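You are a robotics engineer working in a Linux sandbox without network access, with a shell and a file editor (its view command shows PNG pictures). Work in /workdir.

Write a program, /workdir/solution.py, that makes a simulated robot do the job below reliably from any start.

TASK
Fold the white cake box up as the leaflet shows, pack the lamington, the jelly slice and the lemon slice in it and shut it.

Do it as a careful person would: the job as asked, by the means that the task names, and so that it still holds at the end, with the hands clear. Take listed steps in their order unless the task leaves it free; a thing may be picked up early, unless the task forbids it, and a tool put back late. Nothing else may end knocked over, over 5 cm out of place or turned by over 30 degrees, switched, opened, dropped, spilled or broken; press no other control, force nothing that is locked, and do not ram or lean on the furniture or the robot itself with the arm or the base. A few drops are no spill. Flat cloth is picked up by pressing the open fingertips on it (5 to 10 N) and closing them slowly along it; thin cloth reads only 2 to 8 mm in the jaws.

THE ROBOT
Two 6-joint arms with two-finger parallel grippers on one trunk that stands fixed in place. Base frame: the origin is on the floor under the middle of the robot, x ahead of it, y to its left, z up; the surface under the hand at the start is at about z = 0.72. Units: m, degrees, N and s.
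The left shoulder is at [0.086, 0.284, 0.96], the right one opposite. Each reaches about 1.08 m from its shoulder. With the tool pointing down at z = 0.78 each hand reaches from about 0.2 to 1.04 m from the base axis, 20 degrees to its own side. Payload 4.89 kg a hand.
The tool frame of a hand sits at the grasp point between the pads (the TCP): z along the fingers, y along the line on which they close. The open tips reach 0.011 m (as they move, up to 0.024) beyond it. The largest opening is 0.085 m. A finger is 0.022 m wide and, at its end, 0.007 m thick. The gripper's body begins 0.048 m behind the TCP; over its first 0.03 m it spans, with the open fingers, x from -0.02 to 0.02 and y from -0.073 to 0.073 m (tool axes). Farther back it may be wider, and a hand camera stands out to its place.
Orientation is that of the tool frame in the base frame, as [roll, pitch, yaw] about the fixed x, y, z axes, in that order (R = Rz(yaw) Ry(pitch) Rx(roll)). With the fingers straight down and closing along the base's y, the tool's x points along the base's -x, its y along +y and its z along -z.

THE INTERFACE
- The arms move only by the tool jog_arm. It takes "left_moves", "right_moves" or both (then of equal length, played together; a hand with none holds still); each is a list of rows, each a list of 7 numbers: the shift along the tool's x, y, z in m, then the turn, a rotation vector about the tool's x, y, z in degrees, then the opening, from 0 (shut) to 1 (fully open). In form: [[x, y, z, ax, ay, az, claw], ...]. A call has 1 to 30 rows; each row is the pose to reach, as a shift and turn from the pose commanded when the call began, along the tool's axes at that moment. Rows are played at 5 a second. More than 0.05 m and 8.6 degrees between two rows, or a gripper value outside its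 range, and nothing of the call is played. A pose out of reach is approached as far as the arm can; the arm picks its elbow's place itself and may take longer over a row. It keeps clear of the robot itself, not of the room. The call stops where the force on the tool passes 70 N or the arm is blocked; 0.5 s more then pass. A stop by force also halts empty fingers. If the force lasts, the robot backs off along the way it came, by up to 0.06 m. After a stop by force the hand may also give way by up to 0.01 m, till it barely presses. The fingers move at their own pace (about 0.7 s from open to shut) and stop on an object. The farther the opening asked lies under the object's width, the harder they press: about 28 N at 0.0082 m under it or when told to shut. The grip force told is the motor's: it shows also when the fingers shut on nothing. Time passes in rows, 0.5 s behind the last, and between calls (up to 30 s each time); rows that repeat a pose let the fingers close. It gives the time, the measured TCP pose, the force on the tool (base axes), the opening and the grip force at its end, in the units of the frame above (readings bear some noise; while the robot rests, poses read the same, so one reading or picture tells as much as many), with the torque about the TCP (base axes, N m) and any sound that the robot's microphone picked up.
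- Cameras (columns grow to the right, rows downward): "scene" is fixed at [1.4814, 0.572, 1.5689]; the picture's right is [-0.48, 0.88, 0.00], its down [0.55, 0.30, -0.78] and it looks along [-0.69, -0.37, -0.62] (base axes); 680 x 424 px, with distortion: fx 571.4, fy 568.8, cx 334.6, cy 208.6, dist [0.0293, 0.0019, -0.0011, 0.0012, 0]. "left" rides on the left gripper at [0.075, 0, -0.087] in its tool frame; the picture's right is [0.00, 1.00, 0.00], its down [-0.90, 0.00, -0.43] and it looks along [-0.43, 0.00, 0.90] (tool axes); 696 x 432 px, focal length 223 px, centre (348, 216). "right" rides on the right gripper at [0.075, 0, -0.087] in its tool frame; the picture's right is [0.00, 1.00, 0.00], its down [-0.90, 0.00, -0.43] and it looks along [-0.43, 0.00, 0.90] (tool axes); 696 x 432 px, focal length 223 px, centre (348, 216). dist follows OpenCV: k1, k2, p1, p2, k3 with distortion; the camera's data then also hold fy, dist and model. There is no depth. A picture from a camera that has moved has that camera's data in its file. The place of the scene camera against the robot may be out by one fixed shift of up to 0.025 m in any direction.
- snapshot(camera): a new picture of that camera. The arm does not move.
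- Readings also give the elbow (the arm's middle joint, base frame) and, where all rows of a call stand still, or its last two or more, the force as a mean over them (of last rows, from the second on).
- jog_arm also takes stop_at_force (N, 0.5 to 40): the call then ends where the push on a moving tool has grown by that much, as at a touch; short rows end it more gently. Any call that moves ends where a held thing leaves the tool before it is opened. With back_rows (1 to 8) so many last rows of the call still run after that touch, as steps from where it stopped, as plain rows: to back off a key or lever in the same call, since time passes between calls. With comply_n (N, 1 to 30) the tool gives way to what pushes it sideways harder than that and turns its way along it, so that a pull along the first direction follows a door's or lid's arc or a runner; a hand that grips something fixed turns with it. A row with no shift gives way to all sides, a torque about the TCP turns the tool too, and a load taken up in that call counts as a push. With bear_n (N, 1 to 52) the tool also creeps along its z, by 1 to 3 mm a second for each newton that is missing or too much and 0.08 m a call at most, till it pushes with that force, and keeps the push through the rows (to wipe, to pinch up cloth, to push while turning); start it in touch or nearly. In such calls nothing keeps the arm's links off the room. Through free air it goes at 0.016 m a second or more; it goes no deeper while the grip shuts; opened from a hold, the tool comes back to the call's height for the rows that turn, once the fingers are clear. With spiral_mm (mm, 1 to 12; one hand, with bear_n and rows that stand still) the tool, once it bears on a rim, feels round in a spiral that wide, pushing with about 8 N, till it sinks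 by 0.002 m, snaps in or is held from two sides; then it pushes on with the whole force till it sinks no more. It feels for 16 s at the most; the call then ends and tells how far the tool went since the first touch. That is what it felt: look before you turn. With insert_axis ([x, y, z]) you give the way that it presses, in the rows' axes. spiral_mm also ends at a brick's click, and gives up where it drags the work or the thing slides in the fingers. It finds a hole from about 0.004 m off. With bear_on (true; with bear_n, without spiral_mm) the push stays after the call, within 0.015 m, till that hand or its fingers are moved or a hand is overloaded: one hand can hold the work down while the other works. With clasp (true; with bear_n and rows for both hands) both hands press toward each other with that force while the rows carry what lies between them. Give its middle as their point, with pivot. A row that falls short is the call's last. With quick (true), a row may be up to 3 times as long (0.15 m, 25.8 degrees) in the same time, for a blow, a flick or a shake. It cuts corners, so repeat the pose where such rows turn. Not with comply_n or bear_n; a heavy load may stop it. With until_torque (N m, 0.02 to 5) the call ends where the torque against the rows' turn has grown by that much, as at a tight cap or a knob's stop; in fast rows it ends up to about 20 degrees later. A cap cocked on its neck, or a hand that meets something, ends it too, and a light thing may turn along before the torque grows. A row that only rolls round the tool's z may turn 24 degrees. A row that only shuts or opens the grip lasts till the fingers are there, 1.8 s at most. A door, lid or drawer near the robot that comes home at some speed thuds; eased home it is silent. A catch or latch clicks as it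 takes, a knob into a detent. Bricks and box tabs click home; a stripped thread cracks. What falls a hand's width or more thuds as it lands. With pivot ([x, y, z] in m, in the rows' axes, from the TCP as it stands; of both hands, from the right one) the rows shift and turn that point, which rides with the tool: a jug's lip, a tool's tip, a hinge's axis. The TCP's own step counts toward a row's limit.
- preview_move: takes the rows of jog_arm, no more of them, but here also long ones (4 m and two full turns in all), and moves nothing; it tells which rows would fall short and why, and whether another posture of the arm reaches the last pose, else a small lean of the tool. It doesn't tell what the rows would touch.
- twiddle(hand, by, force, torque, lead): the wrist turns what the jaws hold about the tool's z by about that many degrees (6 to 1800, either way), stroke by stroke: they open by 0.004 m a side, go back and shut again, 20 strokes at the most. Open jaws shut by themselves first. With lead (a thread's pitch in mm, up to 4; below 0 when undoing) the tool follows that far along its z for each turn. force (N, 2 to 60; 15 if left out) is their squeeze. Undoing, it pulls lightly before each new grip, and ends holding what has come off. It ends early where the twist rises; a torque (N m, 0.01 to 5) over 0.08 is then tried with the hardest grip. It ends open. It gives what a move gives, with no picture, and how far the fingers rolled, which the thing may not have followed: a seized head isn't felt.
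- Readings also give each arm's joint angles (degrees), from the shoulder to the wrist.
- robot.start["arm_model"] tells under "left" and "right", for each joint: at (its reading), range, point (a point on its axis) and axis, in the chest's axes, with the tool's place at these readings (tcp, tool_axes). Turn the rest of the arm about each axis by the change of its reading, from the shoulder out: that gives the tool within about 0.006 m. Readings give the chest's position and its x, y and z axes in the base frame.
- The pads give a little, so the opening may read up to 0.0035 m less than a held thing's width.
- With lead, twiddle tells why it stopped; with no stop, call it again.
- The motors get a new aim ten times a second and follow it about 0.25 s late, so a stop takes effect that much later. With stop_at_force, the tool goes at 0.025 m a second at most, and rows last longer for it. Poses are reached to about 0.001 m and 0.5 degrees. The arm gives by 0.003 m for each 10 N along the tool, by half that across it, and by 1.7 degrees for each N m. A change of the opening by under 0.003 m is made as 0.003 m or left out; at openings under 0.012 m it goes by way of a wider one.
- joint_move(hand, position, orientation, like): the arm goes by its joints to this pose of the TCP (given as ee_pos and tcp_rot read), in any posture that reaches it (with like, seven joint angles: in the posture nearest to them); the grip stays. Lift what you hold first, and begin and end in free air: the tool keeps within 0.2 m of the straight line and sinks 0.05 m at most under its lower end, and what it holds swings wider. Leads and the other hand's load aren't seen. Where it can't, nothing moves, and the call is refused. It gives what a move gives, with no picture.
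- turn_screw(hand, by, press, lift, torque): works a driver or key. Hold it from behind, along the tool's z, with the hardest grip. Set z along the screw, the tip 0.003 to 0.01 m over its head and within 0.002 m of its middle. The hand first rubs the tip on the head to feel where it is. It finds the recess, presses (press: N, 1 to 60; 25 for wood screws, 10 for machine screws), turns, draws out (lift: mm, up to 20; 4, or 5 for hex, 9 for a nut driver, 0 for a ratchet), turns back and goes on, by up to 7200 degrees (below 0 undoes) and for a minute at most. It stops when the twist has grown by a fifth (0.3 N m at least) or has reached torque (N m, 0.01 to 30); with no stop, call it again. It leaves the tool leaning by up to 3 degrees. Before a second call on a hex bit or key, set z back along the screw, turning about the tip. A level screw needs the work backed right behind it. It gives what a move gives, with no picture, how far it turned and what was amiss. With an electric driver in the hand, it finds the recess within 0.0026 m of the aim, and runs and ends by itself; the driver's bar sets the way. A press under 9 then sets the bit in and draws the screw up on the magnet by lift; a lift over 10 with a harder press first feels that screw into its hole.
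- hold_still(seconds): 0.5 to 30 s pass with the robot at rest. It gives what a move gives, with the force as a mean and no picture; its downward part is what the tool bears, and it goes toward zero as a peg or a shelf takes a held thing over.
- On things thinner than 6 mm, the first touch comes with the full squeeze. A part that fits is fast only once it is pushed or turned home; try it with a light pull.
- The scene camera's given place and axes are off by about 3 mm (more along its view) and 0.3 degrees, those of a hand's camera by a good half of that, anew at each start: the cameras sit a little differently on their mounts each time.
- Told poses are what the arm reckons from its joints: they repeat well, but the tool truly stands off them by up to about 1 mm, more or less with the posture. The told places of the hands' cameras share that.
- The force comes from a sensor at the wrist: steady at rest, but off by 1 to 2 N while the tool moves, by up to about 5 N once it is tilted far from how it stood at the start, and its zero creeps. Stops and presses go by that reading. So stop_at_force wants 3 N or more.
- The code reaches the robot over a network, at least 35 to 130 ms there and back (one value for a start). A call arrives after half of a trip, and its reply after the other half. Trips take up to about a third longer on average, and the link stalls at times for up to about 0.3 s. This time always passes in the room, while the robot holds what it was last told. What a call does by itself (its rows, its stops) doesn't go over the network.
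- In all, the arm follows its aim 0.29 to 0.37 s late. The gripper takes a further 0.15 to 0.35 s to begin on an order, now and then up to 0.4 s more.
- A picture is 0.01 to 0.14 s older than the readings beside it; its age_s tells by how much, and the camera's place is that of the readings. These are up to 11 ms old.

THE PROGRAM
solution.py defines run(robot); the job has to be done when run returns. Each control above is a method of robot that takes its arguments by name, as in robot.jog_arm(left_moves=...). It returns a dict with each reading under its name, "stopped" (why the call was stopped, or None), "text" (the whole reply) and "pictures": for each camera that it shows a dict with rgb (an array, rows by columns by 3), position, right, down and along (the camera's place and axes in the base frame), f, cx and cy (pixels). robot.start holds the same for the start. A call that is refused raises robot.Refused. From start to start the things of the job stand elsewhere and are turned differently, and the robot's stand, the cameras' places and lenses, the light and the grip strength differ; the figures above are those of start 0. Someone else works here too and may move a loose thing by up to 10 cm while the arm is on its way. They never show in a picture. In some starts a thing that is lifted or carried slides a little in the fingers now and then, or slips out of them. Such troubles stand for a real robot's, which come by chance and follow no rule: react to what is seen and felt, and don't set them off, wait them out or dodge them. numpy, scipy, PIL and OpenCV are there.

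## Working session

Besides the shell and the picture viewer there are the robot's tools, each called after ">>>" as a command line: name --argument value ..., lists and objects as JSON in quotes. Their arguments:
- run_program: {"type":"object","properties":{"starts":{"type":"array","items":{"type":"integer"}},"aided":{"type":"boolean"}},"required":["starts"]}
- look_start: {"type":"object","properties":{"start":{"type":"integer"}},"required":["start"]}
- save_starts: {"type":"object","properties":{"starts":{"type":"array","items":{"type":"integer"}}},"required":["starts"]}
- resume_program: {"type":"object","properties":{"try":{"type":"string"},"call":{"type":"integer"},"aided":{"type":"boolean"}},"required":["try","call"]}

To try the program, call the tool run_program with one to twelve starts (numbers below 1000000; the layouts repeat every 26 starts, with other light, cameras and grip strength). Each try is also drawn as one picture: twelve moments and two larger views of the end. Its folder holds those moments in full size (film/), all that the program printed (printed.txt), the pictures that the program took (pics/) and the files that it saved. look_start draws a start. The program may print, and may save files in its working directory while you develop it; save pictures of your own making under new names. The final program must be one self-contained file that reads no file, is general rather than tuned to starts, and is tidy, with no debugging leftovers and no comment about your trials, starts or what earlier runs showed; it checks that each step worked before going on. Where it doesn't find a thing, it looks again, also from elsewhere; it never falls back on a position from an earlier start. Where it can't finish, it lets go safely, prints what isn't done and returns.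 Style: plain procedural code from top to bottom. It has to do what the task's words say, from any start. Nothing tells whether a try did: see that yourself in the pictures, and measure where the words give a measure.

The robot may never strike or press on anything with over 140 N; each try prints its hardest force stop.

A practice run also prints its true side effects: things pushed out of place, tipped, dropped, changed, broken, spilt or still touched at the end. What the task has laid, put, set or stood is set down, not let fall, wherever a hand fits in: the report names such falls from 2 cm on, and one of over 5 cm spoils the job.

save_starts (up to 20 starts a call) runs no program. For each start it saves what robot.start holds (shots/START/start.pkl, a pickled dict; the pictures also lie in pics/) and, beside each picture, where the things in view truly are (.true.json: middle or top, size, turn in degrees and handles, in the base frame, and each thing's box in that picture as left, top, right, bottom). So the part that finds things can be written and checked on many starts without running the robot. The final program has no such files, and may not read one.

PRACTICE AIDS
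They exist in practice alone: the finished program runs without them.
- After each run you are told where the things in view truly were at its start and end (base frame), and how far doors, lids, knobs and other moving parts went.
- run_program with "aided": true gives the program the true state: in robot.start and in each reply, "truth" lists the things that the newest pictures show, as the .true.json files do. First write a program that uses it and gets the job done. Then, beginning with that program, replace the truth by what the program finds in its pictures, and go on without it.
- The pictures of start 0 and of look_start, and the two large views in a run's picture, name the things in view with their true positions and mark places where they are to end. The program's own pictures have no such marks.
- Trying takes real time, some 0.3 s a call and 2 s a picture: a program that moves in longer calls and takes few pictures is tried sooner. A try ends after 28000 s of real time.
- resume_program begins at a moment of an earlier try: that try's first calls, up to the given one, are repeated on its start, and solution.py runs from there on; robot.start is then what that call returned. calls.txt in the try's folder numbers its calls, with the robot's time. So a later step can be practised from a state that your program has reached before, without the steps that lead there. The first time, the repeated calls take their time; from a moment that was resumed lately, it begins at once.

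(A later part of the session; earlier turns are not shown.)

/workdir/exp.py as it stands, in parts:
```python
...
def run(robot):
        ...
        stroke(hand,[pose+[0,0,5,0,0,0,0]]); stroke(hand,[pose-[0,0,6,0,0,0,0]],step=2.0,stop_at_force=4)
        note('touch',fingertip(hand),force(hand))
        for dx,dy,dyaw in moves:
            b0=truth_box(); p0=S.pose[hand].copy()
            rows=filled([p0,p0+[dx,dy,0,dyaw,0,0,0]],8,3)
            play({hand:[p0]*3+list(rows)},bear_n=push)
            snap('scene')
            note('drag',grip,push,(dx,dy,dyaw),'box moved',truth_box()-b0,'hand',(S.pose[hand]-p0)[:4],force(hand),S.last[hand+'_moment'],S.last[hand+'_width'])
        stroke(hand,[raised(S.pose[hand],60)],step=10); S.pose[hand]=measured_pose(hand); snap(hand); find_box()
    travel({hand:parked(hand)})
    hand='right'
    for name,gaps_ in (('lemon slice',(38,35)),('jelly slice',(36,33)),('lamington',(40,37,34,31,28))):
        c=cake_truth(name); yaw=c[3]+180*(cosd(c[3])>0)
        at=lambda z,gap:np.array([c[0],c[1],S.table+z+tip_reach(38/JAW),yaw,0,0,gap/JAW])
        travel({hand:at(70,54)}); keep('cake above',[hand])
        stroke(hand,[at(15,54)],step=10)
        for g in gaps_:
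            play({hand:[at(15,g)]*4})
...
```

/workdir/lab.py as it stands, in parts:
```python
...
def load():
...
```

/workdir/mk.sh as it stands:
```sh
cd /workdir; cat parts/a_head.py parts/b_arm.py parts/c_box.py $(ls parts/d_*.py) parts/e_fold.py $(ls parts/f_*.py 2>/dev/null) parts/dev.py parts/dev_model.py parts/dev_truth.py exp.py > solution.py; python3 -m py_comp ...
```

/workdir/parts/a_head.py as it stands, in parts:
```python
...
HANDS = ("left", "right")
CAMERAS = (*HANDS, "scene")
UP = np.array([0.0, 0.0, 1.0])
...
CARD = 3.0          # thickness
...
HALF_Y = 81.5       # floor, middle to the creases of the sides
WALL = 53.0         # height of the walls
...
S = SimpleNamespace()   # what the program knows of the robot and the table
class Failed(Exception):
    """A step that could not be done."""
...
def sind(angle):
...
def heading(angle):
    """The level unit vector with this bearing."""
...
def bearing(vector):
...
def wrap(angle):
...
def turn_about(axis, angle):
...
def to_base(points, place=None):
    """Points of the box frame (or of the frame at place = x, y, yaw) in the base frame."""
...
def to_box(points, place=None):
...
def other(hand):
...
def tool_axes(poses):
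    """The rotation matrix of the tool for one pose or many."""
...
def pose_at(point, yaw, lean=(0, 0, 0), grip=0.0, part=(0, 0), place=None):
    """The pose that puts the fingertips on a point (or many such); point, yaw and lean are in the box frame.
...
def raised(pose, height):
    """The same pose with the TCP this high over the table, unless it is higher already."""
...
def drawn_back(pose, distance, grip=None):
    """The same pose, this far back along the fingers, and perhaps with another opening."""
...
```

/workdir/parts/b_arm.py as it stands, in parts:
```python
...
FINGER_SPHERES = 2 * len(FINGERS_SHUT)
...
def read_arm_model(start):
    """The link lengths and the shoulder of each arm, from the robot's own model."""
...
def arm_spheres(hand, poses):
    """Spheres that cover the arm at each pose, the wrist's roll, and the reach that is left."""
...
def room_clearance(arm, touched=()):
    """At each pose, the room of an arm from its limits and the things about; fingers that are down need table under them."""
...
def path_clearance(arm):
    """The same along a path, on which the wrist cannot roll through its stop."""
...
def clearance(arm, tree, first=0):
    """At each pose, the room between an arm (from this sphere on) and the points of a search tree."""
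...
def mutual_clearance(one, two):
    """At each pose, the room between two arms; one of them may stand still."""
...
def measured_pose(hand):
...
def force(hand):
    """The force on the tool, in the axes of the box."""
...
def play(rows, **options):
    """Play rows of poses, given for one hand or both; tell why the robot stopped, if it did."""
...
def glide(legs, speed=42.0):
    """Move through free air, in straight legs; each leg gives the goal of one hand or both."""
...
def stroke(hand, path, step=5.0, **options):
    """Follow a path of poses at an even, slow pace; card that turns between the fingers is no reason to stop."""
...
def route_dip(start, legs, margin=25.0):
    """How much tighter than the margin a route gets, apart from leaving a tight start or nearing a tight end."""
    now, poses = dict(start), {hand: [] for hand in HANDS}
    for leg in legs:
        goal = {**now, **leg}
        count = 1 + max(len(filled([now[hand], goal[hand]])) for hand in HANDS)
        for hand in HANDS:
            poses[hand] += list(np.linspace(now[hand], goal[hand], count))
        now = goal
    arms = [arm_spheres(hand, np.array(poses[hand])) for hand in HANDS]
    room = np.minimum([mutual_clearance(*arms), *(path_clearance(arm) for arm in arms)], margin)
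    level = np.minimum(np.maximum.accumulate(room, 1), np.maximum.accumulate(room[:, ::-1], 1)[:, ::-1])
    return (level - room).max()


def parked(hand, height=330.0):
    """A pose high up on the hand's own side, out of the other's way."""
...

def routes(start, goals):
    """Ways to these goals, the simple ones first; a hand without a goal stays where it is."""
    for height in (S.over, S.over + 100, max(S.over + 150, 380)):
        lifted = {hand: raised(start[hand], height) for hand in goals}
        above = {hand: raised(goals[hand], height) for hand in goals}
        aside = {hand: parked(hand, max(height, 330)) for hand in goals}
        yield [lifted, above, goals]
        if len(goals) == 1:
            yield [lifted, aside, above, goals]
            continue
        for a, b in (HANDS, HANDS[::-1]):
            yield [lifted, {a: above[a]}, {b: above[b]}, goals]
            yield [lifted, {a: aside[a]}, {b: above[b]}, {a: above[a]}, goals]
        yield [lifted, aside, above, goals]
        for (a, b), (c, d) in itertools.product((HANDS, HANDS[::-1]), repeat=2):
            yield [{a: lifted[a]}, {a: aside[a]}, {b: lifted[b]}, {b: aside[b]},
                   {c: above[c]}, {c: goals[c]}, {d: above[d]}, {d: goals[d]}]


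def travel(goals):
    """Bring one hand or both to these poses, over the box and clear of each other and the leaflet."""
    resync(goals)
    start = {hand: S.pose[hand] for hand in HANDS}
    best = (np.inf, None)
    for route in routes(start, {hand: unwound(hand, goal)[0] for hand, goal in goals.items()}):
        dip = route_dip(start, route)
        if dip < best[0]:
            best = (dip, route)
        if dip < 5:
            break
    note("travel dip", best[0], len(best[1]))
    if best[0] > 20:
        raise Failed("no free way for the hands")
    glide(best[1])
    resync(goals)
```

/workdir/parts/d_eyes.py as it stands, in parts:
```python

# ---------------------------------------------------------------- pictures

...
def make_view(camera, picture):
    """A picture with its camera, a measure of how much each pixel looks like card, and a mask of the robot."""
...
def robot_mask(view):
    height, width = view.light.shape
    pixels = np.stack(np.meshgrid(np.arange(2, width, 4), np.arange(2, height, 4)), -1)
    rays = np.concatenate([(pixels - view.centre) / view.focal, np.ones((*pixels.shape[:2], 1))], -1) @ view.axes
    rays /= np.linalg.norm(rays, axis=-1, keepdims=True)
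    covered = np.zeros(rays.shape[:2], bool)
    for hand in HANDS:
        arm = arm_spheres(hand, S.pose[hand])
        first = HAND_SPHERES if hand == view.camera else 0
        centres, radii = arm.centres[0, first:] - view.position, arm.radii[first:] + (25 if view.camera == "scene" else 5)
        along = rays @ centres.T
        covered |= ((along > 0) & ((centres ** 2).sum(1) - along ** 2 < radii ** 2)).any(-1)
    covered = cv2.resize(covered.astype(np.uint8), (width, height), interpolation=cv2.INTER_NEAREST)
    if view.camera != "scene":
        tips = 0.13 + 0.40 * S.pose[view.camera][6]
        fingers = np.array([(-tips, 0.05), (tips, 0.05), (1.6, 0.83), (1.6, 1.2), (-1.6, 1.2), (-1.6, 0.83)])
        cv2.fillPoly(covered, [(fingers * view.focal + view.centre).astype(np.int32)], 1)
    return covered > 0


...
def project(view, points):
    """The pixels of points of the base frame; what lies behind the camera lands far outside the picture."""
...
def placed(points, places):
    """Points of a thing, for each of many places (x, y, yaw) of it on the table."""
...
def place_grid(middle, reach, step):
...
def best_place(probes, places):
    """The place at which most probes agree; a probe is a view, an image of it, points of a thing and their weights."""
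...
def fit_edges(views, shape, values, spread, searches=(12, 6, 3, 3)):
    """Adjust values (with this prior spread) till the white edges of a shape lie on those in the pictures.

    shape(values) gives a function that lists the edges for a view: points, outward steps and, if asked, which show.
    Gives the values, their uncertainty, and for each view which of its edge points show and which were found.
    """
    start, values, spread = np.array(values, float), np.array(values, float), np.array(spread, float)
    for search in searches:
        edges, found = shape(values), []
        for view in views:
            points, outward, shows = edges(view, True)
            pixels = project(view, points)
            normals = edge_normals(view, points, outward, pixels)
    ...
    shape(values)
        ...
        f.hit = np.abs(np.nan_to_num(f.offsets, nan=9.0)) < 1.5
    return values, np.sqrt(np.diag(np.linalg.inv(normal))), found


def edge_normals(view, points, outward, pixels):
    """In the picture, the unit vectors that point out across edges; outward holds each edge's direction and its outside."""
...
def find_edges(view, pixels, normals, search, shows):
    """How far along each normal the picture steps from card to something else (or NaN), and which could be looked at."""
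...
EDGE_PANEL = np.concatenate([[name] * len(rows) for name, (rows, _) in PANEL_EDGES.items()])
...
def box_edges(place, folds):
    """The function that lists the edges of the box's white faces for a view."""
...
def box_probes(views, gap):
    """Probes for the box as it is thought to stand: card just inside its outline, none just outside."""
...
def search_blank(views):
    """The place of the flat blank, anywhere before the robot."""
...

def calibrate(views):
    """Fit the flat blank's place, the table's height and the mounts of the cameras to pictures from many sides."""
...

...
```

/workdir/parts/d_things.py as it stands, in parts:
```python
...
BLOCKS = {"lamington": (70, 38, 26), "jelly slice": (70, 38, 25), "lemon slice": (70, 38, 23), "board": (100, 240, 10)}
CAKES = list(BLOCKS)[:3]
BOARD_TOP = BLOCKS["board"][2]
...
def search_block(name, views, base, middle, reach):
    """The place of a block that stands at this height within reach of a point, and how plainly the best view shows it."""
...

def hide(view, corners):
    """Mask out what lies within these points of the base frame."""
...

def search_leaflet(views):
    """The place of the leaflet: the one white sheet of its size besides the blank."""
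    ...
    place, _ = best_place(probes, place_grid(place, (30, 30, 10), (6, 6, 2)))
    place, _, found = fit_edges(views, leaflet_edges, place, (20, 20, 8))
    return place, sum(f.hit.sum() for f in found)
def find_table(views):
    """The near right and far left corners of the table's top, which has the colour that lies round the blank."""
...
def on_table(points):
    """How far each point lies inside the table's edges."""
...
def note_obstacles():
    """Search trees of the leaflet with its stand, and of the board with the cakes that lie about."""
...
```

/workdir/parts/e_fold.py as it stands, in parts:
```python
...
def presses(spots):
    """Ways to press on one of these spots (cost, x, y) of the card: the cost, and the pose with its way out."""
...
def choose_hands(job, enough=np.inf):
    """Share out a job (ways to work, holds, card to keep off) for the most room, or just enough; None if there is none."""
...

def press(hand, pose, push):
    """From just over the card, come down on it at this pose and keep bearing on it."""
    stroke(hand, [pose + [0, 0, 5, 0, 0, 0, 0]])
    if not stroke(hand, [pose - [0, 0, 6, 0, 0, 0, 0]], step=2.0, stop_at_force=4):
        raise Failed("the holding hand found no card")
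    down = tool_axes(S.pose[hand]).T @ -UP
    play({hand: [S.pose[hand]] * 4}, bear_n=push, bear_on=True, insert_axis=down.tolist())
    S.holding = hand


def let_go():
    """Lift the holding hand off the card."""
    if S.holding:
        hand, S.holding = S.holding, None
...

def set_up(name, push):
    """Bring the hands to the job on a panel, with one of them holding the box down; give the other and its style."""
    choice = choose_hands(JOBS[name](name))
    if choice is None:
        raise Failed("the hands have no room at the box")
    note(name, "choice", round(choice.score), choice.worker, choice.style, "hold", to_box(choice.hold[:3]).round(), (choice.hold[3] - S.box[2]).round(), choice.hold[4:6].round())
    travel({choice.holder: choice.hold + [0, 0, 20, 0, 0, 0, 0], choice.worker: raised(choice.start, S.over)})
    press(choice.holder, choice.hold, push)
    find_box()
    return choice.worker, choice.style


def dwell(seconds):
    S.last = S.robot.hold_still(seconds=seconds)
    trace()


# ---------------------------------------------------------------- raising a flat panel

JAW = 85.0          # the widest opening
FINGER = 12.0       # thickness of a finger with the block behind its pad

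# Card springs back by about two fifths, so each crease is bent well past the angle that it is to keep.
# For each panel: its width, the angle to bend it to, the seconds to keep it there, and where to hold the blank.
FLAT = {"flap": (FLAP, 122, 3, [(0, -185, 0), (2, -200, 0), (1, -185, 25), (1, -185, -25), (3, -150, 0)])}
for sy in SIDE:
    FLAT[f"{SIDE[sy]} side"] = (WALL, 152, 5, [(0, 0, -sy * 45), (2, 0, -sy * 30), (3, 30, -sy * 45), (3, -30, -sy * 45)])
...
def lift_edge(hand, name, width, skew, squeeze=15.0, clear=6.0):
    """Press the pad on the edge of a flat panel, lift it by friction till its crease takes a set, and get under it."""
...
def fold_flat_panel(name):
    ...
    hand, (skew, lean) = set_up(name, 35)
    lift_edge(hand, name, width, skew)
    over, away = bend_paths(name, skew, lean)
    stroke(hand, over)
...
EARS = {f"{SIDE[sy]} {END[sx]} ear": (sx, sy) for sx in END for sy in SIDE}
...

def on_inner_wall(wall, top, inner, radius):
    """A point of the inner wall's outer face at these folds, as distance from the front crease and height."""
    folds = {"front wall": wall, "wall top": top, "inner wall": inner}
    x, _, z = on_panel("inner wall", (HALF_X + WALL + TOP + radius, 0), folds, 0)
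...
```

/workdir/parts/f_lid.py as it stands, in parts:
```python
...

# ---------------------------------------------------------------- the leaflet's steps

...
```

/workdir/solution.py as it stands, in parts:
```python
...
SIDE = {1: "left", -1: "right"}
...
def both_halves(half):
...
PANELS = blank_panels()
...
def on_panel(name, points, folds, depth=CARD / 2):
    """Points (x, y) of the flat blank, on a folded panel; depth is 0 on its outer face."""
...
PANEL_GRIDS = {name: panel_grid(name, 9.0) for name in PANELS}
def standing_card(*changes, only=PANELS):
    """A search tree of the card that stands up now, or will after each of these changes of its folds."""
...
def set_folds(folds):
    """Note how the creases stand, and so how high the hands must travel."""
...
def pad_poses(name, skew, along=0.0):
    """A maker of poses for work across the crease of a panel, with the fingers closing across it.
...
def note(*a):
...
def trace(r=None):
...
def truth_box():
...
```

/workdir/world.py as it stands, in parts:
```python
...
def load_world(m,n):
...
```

```bash
cd /workdir && python3 - <<'EOF'
s=open('parts/a_head.py').read()
s+='''

def shifted(pose, old, new):
    """A pose (or many) taken along with a thing that goes from one place to another."""
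    pose, turn = np.array(pose, float), new[2] - old[2]
    pose[..., :3] = to_base(to_box(pose[..., :3], old), new)
    pose[..., 3] += turn
    pose[..., 4:6] = pose[..., 4:6] @ turn_about(UP, turn)[:2, :2].T
    return pose


def apart(old, new):
    """About how far a thing's points move between two places."""
    return np.linalg.norm(np.subtract(new, old) * [1, 1, 2], axis=-1)
'''
open('parts/a_head.py','w').write(s)

s=open('parts/d_eyes.py').read()
s=s.replace("""        tips = 0.13 + 0.40 * S.pose[view.camera][6]
        fingers = np.array([(-tips, 0.05), (tips, 0.05), (1.6, 0.83), (1.6, 1.2), (-1.6, 1.2), (-1.6, 0.83)])
        cv2.fillPoly(covered, [(fingers * view.focal + view.centre).astype(np.int32)], 1)
""","""        grip = S.pose[view.camera][6]
        notch, top = (0, -0.08) if view.camera == S.carrier else (max(0.3 * grip - 0.03, 0), 0.05)
        fingers = both_halves([(top + 2.2 * notch, 0), (top, notch), (top, 0.13 + 0.4 * grip), (0.83, 1.6), (1.2, 1.6)])
        cv2.fillPoly(covered, [(np.fliplr(fingers) * view.focal + view.centre).astype(np.int32)], 1)
""")
a=s.index("def calibrate(views)")
s=s[:a]+'''def share_found(found, panel=None):
    """Of the box's edges that should show, or those of one panel: the share that was found, and their number."""
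    meant = np.ones(len(EDGE_PANEL), bool) if panel is None else EDGE_PANEL == panel
    shows = sum(np.sum(f.shows & meant) for f in found)
    return sum(np.sum(f.hit & meant) for f in found) / max(shows, 1), shows


def calibrate(views):
    """Fit the flat blank's place and the mounts of the cameras to pictures from many sides."""
    def shape(values):
        S.box, S.mounts = values[:3], dict(zip(CAMERAS, values[3:].reshape(3, 6)))
        return box_edges(S.box, S.folds)

    spread = [30, 30, 10] + [1.5, 1.5, 2, 0.15, 0.15, 0.15] * 2 + [15, 15, 15, 0.3, 0.3, 0.3]
    return fit_edges(views, shape, [*S.box] + [0] * 18, spread, (16, 10, 6, 3, 3))[1]


def fit_box(views, searches):
    """Fit the box's place and the folds of the panels that stand free."""
    names = [name for name, fold in S.folds.items() if fold > 2 and name not in S.fixed]

    def shape(values):
        S.box = values[:3]
        S.folds.update(zip(names, values[3:]))
        return box_edges(S.box, S.folds)

    return fit_edges(views, shape, [*S.box, *(S.folds[name] for name in names)], [3, 3, 1] + [3] * len(names), searches)[1]


def support(views, change):
    """How well the pictures agree with the box after this change of its folds."""
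    edges, total = box_edges(S.box, {**S.folds, **change}), 0.0
    for view in views:
        points, outward, shows = edges(view, True)
        pixels = project(view, points)
        offsets, seen = find_edges(view, pixels, edge_normals(view, points, outward, pixels), 4, shows)
        total += np.nansum(np.maximum(1 - (offsets / 3.5) ** 2, 0)) - 0.4 * seen.sum()
    return total
'''
s=s.replace("    Gives the values, their uncertainty, and for each view which of its edge points show and which were found.","    Gives the values and, for each view, which of its edge points show and which were found.")
s=s.replace("    return values, np.sqrt(np.diag(np.linalg.inv(normal))), found","    return values, found")
open('parts/d_eyes.py','w').write(s)

s=open('parts/d_things.py').read()
s=s.replace("place, _, found = fit_edges(views, leaflet_edges","place, found = fit_edges(views, leaflet_edges")
a=s.index("def hide(view"); b=s.index("def search_leaflet")
s=s[:a]+s[b:]
open('parts/d_things.py','w').write(s)

s=open('parts/e_fold.py').read()
a=s.index("def press(hand"); b=s.index("def let_go")
s=s[:a]+'''def press(hand, pose, push):
    """Come down on the card at this pose and keep bearing on it; tell whether it was there."""
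    if stroke(hand, [pose + [0, 0, 5, 0, 0, 0, 0]], stop_at_force=8):
        return False
    if not stroke(hand, [pose - [0, 0, 6, 0, 0, 0, 0]], step=2.0, stop_at_force=4):
        return False
    down = tool_axes(S.pose[hand]).T @ -UP
    play({hand: [S.pose[hand]] * 4}, bear_n=push, bear_on=True, insert_axis=down.tolist())
    S.holding = hand
    return True


'''+s[b:]
a=s.index("def set_up(name"); b=s.index("def dwell")
s=s[:a]+'''def set_up(name, push):
    """Bring the hands to the job on a panel, with one of them holding the box down; give the other and its style."""
    for _ in range(4):
        choice, planned = make_room(name), S.box
        note(name, "choice", round(choice.score), choice.worker, choice.style, "hold", to_box(choice.hold[:3]).round(), (choice.hold[3] - S.box[2]).round(), choice.hold[4:6].round())
        travel({choice.holder: raised(choice.hold, 105), choice.worker: raised(choice.start, S.over)})
        if not see_box(HANDS):
            find_box()
        elif apart(planned, S.box) < 10:
            hold = shifted(choice.hold, planned, S.box)
            stroke(choice.holder, [raised(hold, 105)])
            if press(choice.holder, hold, push) and see_box([choice.worker]) and apart(planned, S.box) < 12:
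                return choice.worker, choice.style
            let_go()
    raise Failed("the box could not be held down")


def finish(hand, name, folds):
    """Lift both hands off the box and see how the panel stays."""
    let_go()
    set_folds(folds)
    glide([{each: raised(S.pose[each], S.over) for each in HANDS}])
    find_box(name, hand)


'''+s[b:]
open('parts/e_fold.py','w').write(s)
EOF
cat > parts/d_view.py <<'EOF'


# ---------------------------------------------------------------- looking

# Poses (x, y, yaw, lean_x) of the left hand high over the table, which the right one mirrors; a second round if need be.
SURVEYS = ([(450, 260, 180, 0), (620, 260, 90, 0), (620, 260, 270, 0), (760, 230, 180, -15)],
           [(450, 200, 90, 0), (560, 380, 225, 0), (700, 170, 135, -10), (760, 330, 90, -15)])


def look(cameras):
    """New views from these cameras, with the leaflet masked out, since it is as white as the box."""
    views = [make_view(camera, S.robot.snapshot(camera=camera)["pictures"][camera]) for camera in cameras]
    for view in views:
        pixels = project(view, S.obstacles["leaflet"].data) if S.obstacles else np.zeros((0, 2))
        pixels = pixels[np.abs(pixels).max(1, initial=0) < 3000].astype(np.int32)
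        if len(pixels):
            view.free &= cv2.fillConvexPoly(np.zeros(view.free.shape, np.uint8), cv2.convexHull(pixels), 1) == 0
            view.white *= view.free
    return views


def viewpoint(hand, target, yaw):
    """A pose with this yaw from which the hand sees the target from close by, with the other hand parked; or None."""
    toward = heading(bearing(S.arm[hand].base - target))
    aside = arm_spheres(other(hand), parked(other(hand)))
    for lean, back in itertools.product((0, 12, 24, 36, 48), (0, 60)):
        pose = np.array([0, 0, 0, yaw, *(lean * toward[:2]), 0.0])
        pose[:3] = target + back * toward - tool_axes(pose) @ [35, 0, 160]
        arm = arm_spheres(hand, raised(pose, S.over))
        if min(room_clearance(arm)[0], mutual_clearance(arm, aside)[0]) > 20:
            return raised(pose, S.over)
    return None


def go_round(target, hands, turns):
    """Bring these hands in turn to places round the target, and name the hand each time that it is there."""
    for hand in hands:
        for turn in turns:
            pose = viewpoint(hand, target, 180 + turn)
            if pose is not None:
                travel({hand: pose, other(hand): parked(other(hand))})
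                yield hand


def nearer_first(point):
    return HANDS if point[1] > 0 else HANDS[::-1]


def survey():
    """Find the blank, the table's edges, the leaflet, the board and the cakes."""
    glide([{hand: raised([*S.pose[hand][:6], 0], 340) for hand in HANDS}])
    for poses in SURVEYS * 2:
        views = []
        for x, y, yaw, lean in poses:
            glide([{hand: [x, side * y, S.table + 340, side * yaw, lean, 0, 0] for hand, side in zip(HANDS, (1, -1))}])
            views += look(HANDS)
        glide([{hand: parked(hand) for hand in HANDS}])
        views += look(["scene"])
        S.box = search_blank(views)
        share, count = share_found(calibrate(views))
        if share < 0.7 or count < 200:
            continue
        S.corners = find_table(views)
        S.leaflet, edges = search_leaflet(views)
        board, plain = search_block("board", views, 0, (750, 0), 450)
        cakes = {name: search_block(name, views, BOARD_TOP, board, 220) for name in CAKES}
        note("survey", share, count, edges, plain, [round(score, 2) for _, score in cakes.values()], S.box, S.leaflet, S.corners.T.tolist())
        if edges > 100 and min(plain, *(score for _, score in cakes.values())) > 0.6:
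            S.blocks = {"board": (board, 0), **{name: (place, BOARD_TOP) for name, (place, _) in cakes.items()}}
            note_obstacles()
            return
    raise Failed("the blank, the leaflet and the cakes were not all found")


def calibrate_close():
    """Learn how the hand cameras sit from close views of the blank, leaving out those from before it was moved."""
    views = []
    for hand in go_round(to_base((-40, 0, 0)), HANDS, (-90, 0, 90)):
        before, view = S.box, look([hand])
        if not place_box(view):
            continue
        views = (views if apart(before, S.box) < 10 else []) + view
    if {view.camera for view in views} < set(HANDS) or len(views) < 4:
        return False
    travel({hand: parked(hand) for hand in HANDS})
    return share_found(calibrate(views + look(["scene"])))[0] > 0.75


def place_box(views, panel=None):
    """Update the box's place and folds from these views, if they show it plainly, and this panel too."""
    box, folds = S.box, dict(S.folds)
    for reach in (0, 130):
        if reach:
            place, _ = best_place(box_probes(views, 10), place_grid(box, (reach, reach, 32), (8, 8, 4)))
            S.box, _ = best_place(box_probes(views, 4), place_grid(place, (10, 10, 4), (2, 2, 1)))
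        found = fit_box(views, (10, 6, 3))
        if panel and panel not in S.fixed:
            S.folds[panel] = max(range(0, 125, 4), key=lambda fold: support(views, {panel: fold}))
            found = fit_box(views, (6, 3, 3))
        (share, count), (own_share, own_count) = share_found(found), share_found(found, panel)
        report(views, panel, reach, share, count, own_share, own_count)
        if share > 0.68 and count >= 25 and (panel is None or own_share > 0.55 and own_count >= 5):
            set_folds({})
            return True
        S.box, S.folds = box, dict(folds)
    return False


def see_box(cameras, panel=None):
    return place_box(look(cameras), panel)


def find_box(panel=None, hand=None):
    """See the box, and this panel of it, from where the hand is or else from other places."""
    if hand and see_box([hand], panel):
        return
    target = to_base(on_panel(panel or "floor", PANELS[panel or "floor"][3], S.folds).mean(0))
    for hand in go_round(target, nearer_first(target), (0, 90, -90)):
        if see_box([hand], panel) or see_box([hand, "scene"], panel):
            return
    raise Failed(f"the box's {panel or 'place'} could not be made out")


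def in_box(place):
    return np.abs(to_box([*place[:2], 0])[:2]).max() < HALF_Y - 15


def see_cake(name, cameras, reach=130):
    """Update a cake's place from new views, if they show it plainly."""
    views = look(cameras)
    old, base = S.blocks[name]
    place, score = search_block(name, views, base, old, reach)
    on_board = np.all(np.abs(to_box([*place[:2], 0], S.blocks["board"][0])[:2]) < np.divide(BLOCKS["board"][:2], 2))
    base = CARD if in_box(place) else BOARD_TOP if on_board else 0
    place, score = search_block(name, views, base, place, 20)
    report_cake(views, name, place, base, score)
    if score < 0.75:
        return False
    S.blocks[name] = np.array([*place[:2], old[2] + (place[2] - old[2] + 90) % 180 - 90]), base
    note_obstacles()
    return True


def find_cake(name):
    """Look for a cake round its last place, then over the board and the box."""
    for place in (S.blocks[name][0], S.blocks["board"][0], S.box):
        for hand in go_round(to_base((0, 0, 0), place), nearer_first(place)[:1], (0, 90, -90)):
            if see_cake(name, [hand, "scene"], 400):
                return
    raise Failed(f"the {name} was not found")
EOF
cat > parts/f_pack.py <<'EOF'


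# ---------------------------------------------------------------- the cakes

CAKE_OPEN, CAKE_SHUT, CAKE_FREE = 54.0, 33.5, 45.0     # gaps: astride a cake, holding it gently, letting it go in the box
CAKE_LEANS = (0, 12, -12, 24, -24, 33, -33, 41, -41, 48, -48)
# The fingers need room beside each cake, so the first goes crosswise and the others side by side behind it.
SLOTS = dict(zip(CAKES, ([(31, 0, 90), (31, 28, 90), (31, -28, 90)], [(-34, 31, 0)], [(-34, -31, 0)])))


def astride(hand, places, base, skews, gap, card, touched):
    """Poses with the fingers astride a cake at one of these places: the poses, their lean and skew, their room, the places."""
    styles = [(place, flip + skew, lean, skew) for place in places for flip in (0, 180) for skew in skews for lean in CAKE_LEANS]
    poses = np.array([pose_at((base + 6 + 11 * abs(sind(lean))) * UP - 10 * sind(lean) * heading(yaw), yaw,
                              lean * heading(yaw), CAKE_SHUT / JAW, place=place) for place, yaw, lean, _ in styles])
    poses[:, 6] = gap / JAW
    arm = arm_spheres(hand, np.stack([poses, raised(poses, 120)], 1).reshape(-1, 7))
    room = np.minimum(room_clearance(arm, touched), clearance(arm, card) + 12).reshape(-1, 2).min(1)
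    places, _, leans, skews = map(np.array, zip(*styles))
    return SimpleNamespace(poses=poses, leans=leans, skews=skews, room=room, places=places)


def packing_plan(_, enough=np.inf):
    """How to take the next cake and where to set it down, in the layout that suits all the cakes left; None if there is none."""
    card, names = standing_card(), [name for name in CAKES if name not in S.packed]
    picks = {(name, hand): astride(hand, [S.blocks[name][0]], S.blocks[name][1], (0, 10, -10, 20, -20), CAKE_OPEN, card, (name, "board"))
             for name in names for hand in HANDS}
    plans = []
    for layout in [S.layout] if S.packed else range(0, 360, 90):
        frame, choices = (*to_base((-2, 0, 0))[:2], S.box[2] + layout), []
        for name in names:
            slots = [(*to_base((x, y, 0), frame)[:2], frame[2] + yaw) for x, y, yaw in SLOTS[name]]
            options = []
            for hand in HANDS:
                pick, drop = picks[name, hand], astride(hand, slots, CARD + 1, (0,), CAKE_FREE, card, ())
                tilt = np.abs(pick.leans[:, None] - drop.leans)
                room = np.minimum(pick.room[:, None] + 8, drop.room).clip(max=20)
                cost = (0.1 * np.abs(pick.leans) + 0.2 * np.abs(pick.skews))[:, None] + 0.4 * tilt
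                score = np.where((pick.room[:, None] > 0) & (drop.room > 0) & (tilt < 25), room - cost * (enough == np.inf), -1000)
                i, j = np.unravel_index(score.argmax(), score.shape)
                options.append(SimpleNamespace(score=score[i, j], name=name, hand=hand, layout=layout, pick=pick.poses[i],
                                               drop=drop.poses[j], slot=drop.places[j], lean=pick.leans[i], skew=pick.skews[i], tilt=tilt[i, j]))
            choices.append(max(options, key=lambda option: option.score))
        choices[0].score = min(choice.score for choice in choices)
        plans.append(choices[0])
    best = max(plans, key=lambda plan: plan.score)
    return best if best.score > -1000 else None


def with_gap(pose, gap):
    return np.array([*pose[:6], gap / JAW])


def holds_cake(hand):
    return S.last[hand + "_gripper_force"] > 1.0 and S.last[hand + "_width"] * 1000 > CAKE_SHUT - 4


def carry(hand, goal, lean):
    """Lift the cake no higher than the card on its way asks, and bring it over the goal."""
    card = standing_card()
    way = np.linspace(S.pose[hand][:2], goal[:2], 20)
    near = np.linalg.norm(card.data[:, None, :2] - way, axis=2).min(1) < 70
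    height = max(card.data[near, 2].max(initial=0) - S.table, WALL + CARD) + 50 + 20 * abs(sind(lean))
    glide([{hand: raised(S.pose[hand], height)}], speed=20.0)
    travel({hand: with_gap(raised(goal, height), CAKE_SHUT)}, height, speed=25.0)


def set_down(hand, pose, gap):
    """Lower the cake and let go of it, unless it meets something on the way; tell whether it got there."""
    pose = with_gap(pose, CAKE_SHUT)
    stroke(hand, [raised(pose, S.pose[hand][2] - S.table)])
    stopped = stroke(hand, [pose + [0, 0, 10, 0, 0, 0, 0]], step=4.0, stop_at_force=5) or stroke(hand, [pose], step=2.0, stop_at_force=5)
    note("  set down", stopped, force(hand), S.pose[hand][2] - pose[2])
    if stopped and S.pose[hand][2] > pose[2] + 14:
        return False
    stroke(hand, [with_gap(S.pose[hand], gap)] * 4)
    S.carrier = None
    return True


def pack_cake(step):
    """Take the next cake gently by its long sides and set it down in the box."""
    for _ in range(5):
        plan = make_room(step)
        name, hand, planned = plan.name, plan.hand, S.blocks[plan.name][0]
        note(name, round(plan.score), hand, "layout", plan.layout, "lean", plan.lean, "skew", plan.skew, "tilt", plan.tilt)
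        travel({hand: raised(drawn_back(plan.pick, 100), 105), other(hand): parked(other(hand))})
        if not see_cake(name, [hand]):
            find_cake(name)
        elif apart(planned, S.blocks[name][0]) < 15:
            break
    else:
        raise Failed(f"the {name} could not be reached")
    pick = shifted(plan.pick, planned, S.blocks[name][0])
    glide([{hand: drawn_back(pick, 55)}], speed=20.0)
    if stroke(hand, [pick], step=4.0, stop_at_force=4):
        raise Failed(f"the fingers met something at the {name}")
    stroke(hand, [with_gap(pick, CAKE_SHUT)] * 4)
    note("  grip", S.last[hand + "_width"] * 1000, S.last[hand + "_gripper_force"], force(hand))
    if not holds_cake(hand):
        raise Failed(f"the {name} was not between the fingers")
    S.carrier, box = hand, S.box
    del S.obstacles[name]
    try:
        carry(hand, plan.drop, plan.lean)
        if not (holds_cake(hand) and see_box([hand]) and apart(box, S.box) < 15):
            raise Failed(f"the {name} or the box was not where it should be")
        if not set_down(hand, shifted(plan.drop, box, S.box), CAKE_FREE):
            raise Failed(f"the {name} met something in the box")
    except Failed:
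        if holds_cake(hand):
            carry(hand, pick, plan.lean)
            set_down(hand, pick, CAKE_OPEN)
        raise
    S.layout, S.blocks[name] = plan.layout, (plan.slot + S.box - box, CARD)
    glide([{hand: raised(S.pose[hand], 150)}], speed=20.0)
    if not see_cake(name, [hand]):
        find_cake(name)
    if in_box(S.blocks[name][0]):
        S.packed.append(name)
        note_obstacles()
EOF
cat > parts/f_room.py <<'EOF'


# ---------------------------------------------------------------- making room

def grabs():
    """Poses that take the box along: a pinch on a standing side or, while there is none, a press on its floor."""
    poses = []
    for lean, side, skew in itertools.product((0, 20, -20, 35, -35, 45, -45), SIDE.values(), (90, -90)):
        name = f"{side} side"
        _, crease, outward, _ = PANELS[name]
        if S.folds.get(name, 0) > 65:
            point = on_panel(name, crease + (WALL - 15) * heading(outward)[:2], S.folds)
            poses.append(pose_at(point, outward + skew, lean * heading(outward + 90) + (90 - S.folds[name]) * heading(outward)))
    if poses:
        return np.array(poses), True
    costs, poses = presses([(0, -40, 0)])
    return poses[costs.argsort(), 0], False


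def way_room(places):
    """At each place of the box, its room from the things about, the robot and the table's edge."""
    points = placed(np.vstack([on_panel(name, PANEL_GRIDS[name][::9], S.folds) for name in PANELS]), places)
    floor = placed(on_panel("floor", PANELS["floor"][3], {}), places)
    room = [tree.query(points, distance_upper_bound=80)[0].min(1) - 20 for tree in S.obstacles.values()]
    return np.min(room + [on_table(points).min(1) + 120, on_table(floor).min(1) + 10, points[..., 0].min(1) - 200], 0)


def plan_move(goal):
    """The hand and the pose with which the box can be slid straight to this place, or None."""
    places = np.linspace(S.box, goal, int(apart(S.box, goal) / 25) + 2)
    room = way_room(places)
    poses, pinch = grabs()
    if room.min() < min(room[0] - 1, 0) or not pinch and goal[2] != S.box[2]:
        return None
    best = (3, None)
    for hand in HANDS:
        aside = arm_spheres(other(hand), parked(other(hand)))
        for rank, pose in enumerate(poses):
            path = [shifted(pose, S.box, place) for place in places]
            arm = arm_spheres(hand, [raised(path[0], 120), *path, raised(path[-1], 120)])
            room = min(path_clearance(arm).min(), mutual_clearance(arm, aside).min(), 20,
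                       clearance(arm, standing_card(), FINGER_SPHERES)[:2].min() + 10)
            if room > best[0]:
                best = (room, (hand, pose, pinch))
            if room == 20:
                break
    return best[1]


def steps_with_room(name, place):
    """How many steps in a row, from this one on, the hands would have room for with the box at this place."""
    box, folds, count = S.box, dict(S.folds), 0
    S.box = place
    for later in list(STEPS)[list(STEPS).index(name):]:
        choice = STEPS[later].plan(later, 8)
        if choice is None or choice.score < 8:
            break
        set_folds(STEPS[later].after)
        count += 1
    S.box, S.folds = box, {}
    set_folds(folds)
    return count


def better_place(name):
    """The place to slide the box to so that most steps have room, with the way to do it; None if there is none."""
    places = place_grid((640, 0, S.box[2]), (240, 360, 120), (30, 40, 15))
    places = places[way_room(places) > 0]
    cost = np.linalg.norm(places[:, :2] - (540, 0), axis=1) + 0.25 * apart(S.box, places)
    best, left, effort = (0, None), len(STEPS) - list(STEPS).index(name), 0
    for place in places[cost.argsort()]:
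        if best[0] == left or effort > (150 if best[0] else 700):
            break
        if way_room(np.linspace(S.box, place, 8)).min() < min(way_room(S.box[None])[0] - 1, 0):
            continue
        count = steps_with_room(name, place)
        effort += count + 1
        move = plan_move(place) if count > best[0] else None
        if move:
            best = (count, (place, *move))
    note("better place", name, S.box, best[0], "of", left, effort, best[1] and best[1][:2])
    return best[1]


def slide_box(goal, hand, pose, pinch):
    """Slide the box over the table to the goal, unless it turns out to have been moved already."""
    planned = S.box
    travel({hand: with_gap(raised(pose, 115), 26 * pinch), other(hand): parked(other(hand))})
    if not see_box([hand]):
        return find_box()
    if apart(planned, S.box) > 10:
        return None
    pose = shifted(pose, planned, S.box)
    stroke(hand, [with_gap(raised(pose, 115), 26 * pinch)])
    touched = stroke(hand, [with_gap(pose, 26) if pinch else pose + [0, 0, 5, 0, 0, 0, 0]], stop_at_force=6)
    pose[2] -= 0 if pinch else 4
    if not touched:
        stroke(hand, [pose] * 4, step=2.0)
    if touched or pinch and not 1.5 < S.last[hand + "_width"] * 1000 < 6:
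        raise Failed("the box could not be taken along")
    start, S.box = S.box, goal
    stroke(hand, [shifted(pose, start, place) for place in np.linspace(start, goal, 12)], step=12.0)
    stroke(hand, [with_gap(S.pose[hand], 26 * pinch)] * 3)
    glide([{hand: raised(S.pose[hand], S.over)}])
    return find_box(None, hand)


def make_room(name):
    """Plan a step, after sliding the box to where the hands have room for it if they have none here."""
    for _ in range(4):
        choice = STEPS[name].plan(name, 5)
        move = None if choice and choice.score >= 5 else better_place(name)
        if move is None:
            break
        slide_box(*move)
    choice = STEPS[name].plan(name)
    if choice is None:
        raise Failed("the hands have no room")
    return choice
EOF
python3 - <<'EOF'
s=open('/workdir/parts/f_lid.py').read()
a=s.index("# ---------------------------------------------------------------- the leaflet's steps")
s=s[:a].rstrip()+"\n"
s=s.replace("""    let_go()
    set_folds({name: 36})""","""    finish(hand, name, {name: 36})""").replace("""    let_go()
    set_folds({"back wall": 90, "lid": 90, "flap": 88})""","""    finish(hand, name, {"back wall": 90, "lid": 90, "flap": 88})""")
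open('/workdir/parts/f_lid.py','w').write(s)
s=open('/workdir/parts/e_fold.py').read()
s=s.replace("""    let_go()
    set_folds({name: 0.62 * (angle - 15)})""","""    finish(hand, name, {name: 0.62 * (angle - 15)})""").replace("""    let_go()
    set_folds({name: 88})""","""    finish(hand, name, {name: 88})""")
s=s.replace("""    lift_edge(hand, name, width, skew)
    over, away""","""    if S.folds.get(name, 0) < 20:
        lift_edge(hand, name, width, skew)
    over, away""")
s=s.replace("""    find_box()
    lift_edge(hand, "front wall\"""","""    lift_edge(hand, "front wall\"""")
s=s.replace("""    let_go()
    set_folds({"front wall": 90, "wall top": 85, "inner wall": 95, "left side": 90, "right side": 90, "left front ear": 90, "right front ear": 90})""","""    S.fixed = set(TRAY)
    finish(hand, "front wall", TRAY)""")
s=s.replace("def on_inner_wall(","""# How the creases stand once the tabs hold the front together.
TRAY = {"front wall": 90, "wall top": 85, "inner wall": 95, "left side": 90, "right side": 90, "left front ear": 90, "right front ear": 90}


def on_inner_wall(""",1)
open('/workdir/parts/e_fold.py','w').write(s)
s=open('/workdir/parts/b_arm.py').read()
s=s.replace("def routes(start, goals):","def routes(start, goals, low):").replace("for height in (S.over, S.over + 100, max(S.over + 150, 380)):","for height in (*low, S.over, S.over + 100, max(S.over + 150, 380)):")
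s=s.replace("def travel(goals):","def travel(goals, *low, speed=42.0):").replace("for hand, goal in goals.items()}):","for hand, goal in goals.items()}, low):").replace("    glide(best[1])","    glide(best[1], speed)")
s=s.replace('''    note("travel dip", best[0], len(best[1]))''','''    if best[0] > 1 or len(best[1]) > 3:
        note("travel dip", best[0], len(best[1]))''')
s=s.replace("*(path_clearance(arm) for arm in arms)], margin)","*(path_clearance(arm) for arm in arms),\n                       *(clearance(arm, card) + 10 for arm in arms)], margin)").replace("    arms = [arm_spheres(hand, np.array(poses[hand])) for hand in HANDS]\n","    arms, card = [arm_spheres(hand, np.array(poses[hand])) for hand in HANDS], standing_card()\n")
open('/workdir/parts/b_arm.py','w').write(s)
EOF
cat > parts/f_zmain.py <<'EOF'


# ---------------------------------------------------------------- the leaflet's steps

def two_handed(job, work, after, need):
    """A step: its planner, its worker, how the creases stand after it, and the fold at which its panel is good."""
    return SimpleNamespace(plan=lambda name, enough=np.inf: choose_hands(job(name), enough), work=work, after=after, need=need)


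STEPS = {
    **{name: two_handed(flat_job, fold_flat_panel, {name: 84}, 77) for name in ("left side", "right side")},
    **{name: two_handed(ear_job, fold_ear, {name: 88}, 80) for name in EARS},
    "inner wall": two_handed(roll_job, roll_front_wall, TRAY, 90),
    **{name: two_handed(flat_job, fold_flat_panel, {name: 91}, 84) for name in ("left wing", "right wing")},
    "flap": two_handed(flat_job, fold_flat_panel, {"flap": 66}, 55),
    "back wall": two_handed(raising_job, raise_back_wall, {"back wall": 36}, 22),
    "cakes": SimpleNamespace(plan=packing_plan, work=pack_cake, after={}),
    "lid": two_handed(shutting_job, shut_lid, {"back wall": 90, "lid": 90, "flap": 88}, 84),
}


def is_done(name):
    return len(S.packed) == len(CAKES) if name == "cakes" else S.folds.get(name, 0) >= STEPS[name].need


def clear_hands():
    """Open the fingers a little and lift both hands straight off whatever they touch."""
    let_go()
    S.carrier = None
    for hand in HANDS:
        S.pose[hand] = measured_pose(hand)
        gap = S.last[hand + "_width"] * 1000
        if S.pose[hand][2] < S.table + S.over and 1.5 < gap < CAKE_FREE:
            stroke(hand, [with_gap(S.pose[hand], max(gap + 10, 26))] * 4)
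    glide([{hand: raised(S.pose[hand], S.over) for hand in HANDS}], speed=15.0)


def begin(robot):
    S.robot, S.last, S.table = robot, robot.start, 720.0
    S.mounts = {camera: np.zeros(6) for camera in CAMERAS}
    S.obstacles, S.folds, S.fixed, S.packed = {}, {}, set(), []
    S.holding = S.carrier = None
    read_arm_model(robot.start)
    S.pose = {hand: np.array([0, 0, 0, 0, 0, 0, 1.0]) for hand in HANDS}
    S.pose = {hand: measured_pose(hand) for hand in HANDS}
    set_folds({})


def do_steps():
    """Do the steps in their order, each again till it is seen to have worked."""
    for name, step in STEPS.items():
        for _ in range(9 if name == "cakes" else 4):
            if is_done(name):
                break
            try:
                step.work(name)
            except Failed as trouble:
                print(f"{name}: {trouble}")
                clear_hands()
                find_box(name if name in PANELS else None)
        if not is_done(name):
            raise Failed(f"{name} did not come right")


def run(robot):
    begin(robot)
    try:
        survey()
        if not any(calibrate_close() for _ in range(3)):
            raise Failed("the blank could not be made out from close by")
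        do_steps()
        print("The box is folded, packed and shut.")
    except Failed as trouble:
        print(f"Stopped: {trouble}. Not done: {', '.join(name for name in STEPS if not is_done(name))}.")
    clear_hands()
    glide([{hand: raised(S.pose[hand], 300) for hand in HANDS}])
EOF
cat > parts/dev_truth.py <<'EOF'
class Spy:
    """dev: keeps the truth of every reply"""
    def __init__(s,r): s.r=r; s.start=r.start; s.Refused=r.Refused
    def __getattr__(s,k): return getattr(s.r,k)
    def snapshot(s,camera):
        r=s.r.snapshot(camera=camera); trace(r); p=dict(r['pictures'][camera]); p['rgb']=cv2.imencode('.png',p['rgb'])[1]
        S.kept=getattr(S,'kept',0)+1
        pickle.dump(dict(tag='look',time=S.last['time_s'],pics={camera:p},truth={camera:r.get('truth',[])},T=dict(S.T),state=state()),open(f'keep{S.kept:03d}.pkl','wb'))
        return r
def state(): return pickle.loads(pickle.dumps({k:v for k,v in vars(S).items() if k not in('robot','last','T','fresh','obstacles')}))
def ab(k): return ''.join(w[0] for w in k.split()).upper() if ' ' in k else k
def report(views,panel,reach,share,count,own_share,own_count):
    s=f"  see#{S.kept} {''.join(v.camera[0] for v in views)} {panel or ''} {'SEARCH' if reach else ''} {share:.2f}/{count}"+(f" own {own_share:.2f}/{own_count} = {S.folds.get(panel,0):.0f}" if panel else '')
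    if 'box' in S.T:
        b=truth_box(); d=to_box([b[0],b[1],0]); s+=f" err({d[0]:.1f},{d[1]:.1f},{wrap(b[2]-S.box[2]):.1f}){'' if 'box' in S.fresh else '?'} "
        s+=' '.join(f"{ab(k)}={S.folds.get(k,0):.0f}/{v['now']:.0f}" for k,v in sorted(S.T.items()) if 'now' in v and k in S.fresh and (k==panel or abs(v['now']-S.folds.get(k,0))>3))
    note(s)
def report_cake(views,name,place,base,score):
    s=f"  see#{S.kept} {name} {place} base {base} score {score:.2f}"
    if name in S.T: t=S.T[name]; s+=f" err {np.r_[1000*np.array(t['centre'][:2])-place[:2],(t['yaw']-place[2]+90)%180-90]} z {t['foot_top_z']} tilt {t['tilt']}{'' if name in S.fresh else '?'}"
    note(s)
_begin=begin
def begin(robot):
    S.T={}; S.fresh=set(); _begin(Spy(robot)); trace(robot.start)
_truth_folds=truth_folds
def truth_folds(): return _truth_folds() if 'box' in S.T else ''
EOF
echo "" > exp.py; sh mk.sh; grep -n "S.locked\|S.layout" solution.py | head
```

```text
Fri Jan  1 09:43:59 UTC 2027
1458:    for layout in [S.layout] if S.packed else range(0, 360, 90):
1544:    S.layout, S.blocks[name] = plan.layout, (plan.slot + S.box - box, CARD)
```

```bash
cd /workdir && cat > fake.py <<'EOF'
# dry run of solution.py against a perfect kinematic robot (no contacts, no vision)
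import pickle,json,sys,time,io,contextlib,numpy as np,lab,world
from scipy.spatial.transform import Rotation as R
from multiprocessing import Pool
class Robot:
    Refused=Exception
    def __init__(s,n):
        s.start=pickle.load(open(f'shots/{n}/start.pkl','rb')); s.r=dict(s.start); s.r['text']='time_s'; s.calls=0; s.pics=0
    def jog_arm(s,**k):
        s.calls+=1; s.r['stopped']=None
        for h in ('left','right'):
            if h+'_moves' in k:
                rows=np.array(k[h+'_moves']); assert len(rows)<=30
                d=np.diff(np.vstack([np.zeros(7),rows]),axis=0); assert np.linalg.norm(d[:,:3],axis=1).max()<0.05,d
                q=R.from_rotvec(np.vstack([np.zeros(3),rows[:,3:6]]),degrees=True); assert np.degrees((q[:-1].inv()*q[1:]).magnitude()).max()<8.6
                A=R.from_euler('xyz',s.r[h+'_tcp_rot'],degrees=True); row=rows[-1].copy()
                if k.get('stop_at_force')==4 and row[6]==0: row[:3]*=0.5; s.r['stopped']='touch'
                s.r[h+'_ee_pos']=list(np.array(s.r[h+'_ee_pos'])+A.apply(row[:3])); s.r[h+'_tcp_rot']=list((A*R.from_rotvec(row[3:6],degrees=True)).as_euler('xyz',degrees=True)); s.r[h+'_width']=max(row[6]*0.085,0.0033); s.r[h+'_gripper_force']=3
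        s.r['time_s']+=0.5+0.2*len(rows)
        return dict(s.r)
    def hold_still(s,seconds): s.r['time_s']+=seconds; return dict(s.r)
def one(n):
    m=lab.load(); S=m.S; r=Robot(n); t=time.time()
    m.lift_edge=lambda hand,name,width,skew,**k: m.glide([{hand:m.pad_poses(name,skew)(width+8,9)}])
    def survey():
        pose=S.pose; world.load_world(m,n); S.pose=pose; m.glide([{h:m.parked(h)*[1,1,1,1,1,1,0] for h in m.HANDS}])
    def look(cams): r.pics+=len(cams); return [m.SimpleNamespace(camera=c) for c in cams]
    m.survey=survey; m.look=look; m.place_box=lambda *a:True; m.calibrate=lambda v:0; m.share_found=lambda f:(1,100); m.see_cake=lambda *a:True; m.rolled_home=lambda *a:True
    out=io.StringIO()
    with contextlib.redirect_stdout(out): m.run(r)
    open(f'tmp/fake{n}.txt','w').write(out.getvalue())
    keys=('better','dip','Stopped','layout',': ')
    return f"== {n} calls {r.calls} pics {r.pics} sim {r.r['time_s']:.0f} cpu {time.time()-t:.0f}\n"+'\n'.join('   '+l for l in out.getvalue().split('\n') if any(k in l for k in keys) and not ('dip' in l and float(l.split()[3])<5))
if __name__=='__main__':
    for l in Pool(2).imap(one,[int(a) for a in sys.argv[1:]] or world.LAYOUTS): print(l,flush=True)
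EOF
OMP_NUM_THREADS=1 python3 fake.py 0 1 9 13
```

```text
== 0 calls 166 pics 60 sim 472 cpu 9
   403 lamington 11 left layout 90 lean -12 skew 0 tilt 0
   438 jelly slice 11 left layout 90 lean 24 skew 0 tilt 0
   465 lemon slice 11 left layout 90 lean 0 skew 0 tilt 0
   465 travel dip 25.6 3
   cakes: no free way for the hands
   471 lemon slice 11 left layout 90 lean 0 skew 0 tilt 0
   471 travel dip 25.6 3
   cakes: no free way for the hands
   471 lemon slice 11 left layout 90 lean 0 skew 0 tilt 0
   471 travel dip 25.6 3
   cakes: no free way for the hands
   471 lemon slice 11 left layout 90 lean 0 skew 0 tilt 0
   471 travel dip 25.6 3
   cakes: no free way for the hands
   471 lemon slice 11 left layout 90 lean 0 skew 0 tilt 0
   471 travel dip 25.6 3
   cakes: no free way for the hands
   471 lemon slice 11 left layout 90 lean 0 skew 0 tilt 0
   471 travel dip 25.6 3
   cakes: no free way for the hands
   471 lemon slice 11 left layout 90 lean 0 skew 0 tilt 0
   471 travel dip 25.6 3
   cakes: no free way for the hands
   Stopped: cakes did not come right. Not done: cakes, lid.
== 1 calls 177 pics 62 sim 492 cpu 11
   366 better place back wall [637.  49. -32.] 3 of 3 6 (array([550.,   0., -17.]), 'left')
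   418 lamington 5 left layout 90 lean -41 skew 0 tilt 0
   452 jelly slice 6 left layout 90 lean -41 skew 0 tilt 8
   485 lemon slice 6 right layout 90 lean 24 skew -10 tilt 0
   485 travel dip 20.7 3
   cakes: no free way for the hands
   491 lemon slice 6 right layout 90 lean 24 skew -10 tilt 0
   491 travel dip 20.7 3
   cakes: no free way for the hands
   491 lemon slice 6 right layout 90 lean 24 skew -10 tilt 0
   491 travel dip 20.7 3
   cakes: no free way for the hands
   491 lemon slice 6 right layout 90 lean 24 skew -10 tilt 0
   491 travel dip 20.7 3
   cakes: no free way for the hands
   491 lemon slice 6 right layout 90 lean 24 skew -10 tilt 0
   491 travel dip 20.7 3
   cakes: no free way for the hands
   491 lemon slice 6 right layout 90 lean 24 skew -10 tilt 0
   491 travel dip 20.7 3
   cakes: no free way for the hands
   491 lemon slice 6 right layout 90 lean 24 skew -10 tilt 0
   491 travel dip 20.7 3
   cakes: no free way for the hands
   Stopped: cakes did not come right. Not done: cakes, lid.
== 9 calls 153 pics 62 sim 435 cpu 22
   123 better place right front ear [ 807. -166.   65.] 10 of 10 60 (array([ 610., -160.,  110.]), 'left')
   428 lamington 11 left layout 180 lean 0 skew 0 tilt 0
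   428 travel dip 20.7 3
   cakes: no free way for the hands
   434 lamington 11 left layout 180 lean 0 skew 0 tilt 0
   434 travel dip 20.7 3
   cakes: no free way for the hands
   434 lamington 11 left layout 180 lean 0 skew 0 tilt 0
   434 travel dip 20.7 3
   cakes: no free way for the hands
   434 lamington 11 left layout 180 lean 0 skew 0 tilt 0
   434 travel dip 20.7 3
   cakes: no free way for the hands
   434 lamington 11 left layout 180 lean 0 skew 0 tilt 0
   434 travel dip 20.7 3
   cakes: no free way for the hands
   434 lamington 11 left layout 180 lean 0 skew 0 tilt 0
   434 travel dip 20.7 3
   cakes: no free way for the hands
   434 lamington 11 left layout 180 lean 0 skew 0 tilt 0
   434 travel dip 20.7 3
   cakes: no free way for the hands
   434 lamington 11 left layout 180 lean 0 skew 0 tilt 0
   434 travel dip 20.7 3
   cakes: no free way for the hands
   434 lamington 11 left layout 180 lean 0 skew 0 tilt 0
   434 travel dip 20.7 3
   cakes: no free way for the hands
   Stopped: cakes did not come right. Not done: cakes, lid.
== 13 calls 163 pics 62 sim 465 cpu 19
   96 better place left front ear [ 807. -226.   44.] 11 of 11 66 (array([670., -40., 104.]), 'left')
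   427 lamington 11 left layout 180 lean -24 skew 0 tilt 0
   454 jelly slice 11 left layout 180 lean 0 skew 0 tilt 0
   454 travel dip 25.7 3
   cakes: no free way for the hands
   461 jelly slice 11 left layout 180 lean 0 skew 0 tilt 0
   461 travel dip 25.7 3
   cakes: no free way for the hands
   464 jelly slice 11 left layout 180 lean 0 skew 0 tilt 0
   464 travel dip 25.7 3
   cakes: no free way for the hands
   464 jelly slice 11 left layout 180 lean 0 skew 0 tilt 0
   464 travel dip 25.7 3
   cakes: no free way for the hands
   464 jelly slice 11 left layout 180 lean 0 skew 0 tilt 0
   464 travel dip 25.7 3
   cakes: no free way for the hands
   464 jelly slice 11 left layout 180 lean 0 skew 0 tilt 0
   464 travel dip 25.7 3
   cakes: no free way for the hands
   464 jelly slice 11 left layout 180 lean 0 skew 0 tilt 0
   464 travel dip 25.7 3
   cakes: no free way for the hands
   464 jelly slice 11 left layout 180 lean 0 skew 0 tilt 0
   464 travel dip 25.7 3
   cakes: no free way for the hands
   Stopped: cakes did not come right. Not done: cakes, lid.
```

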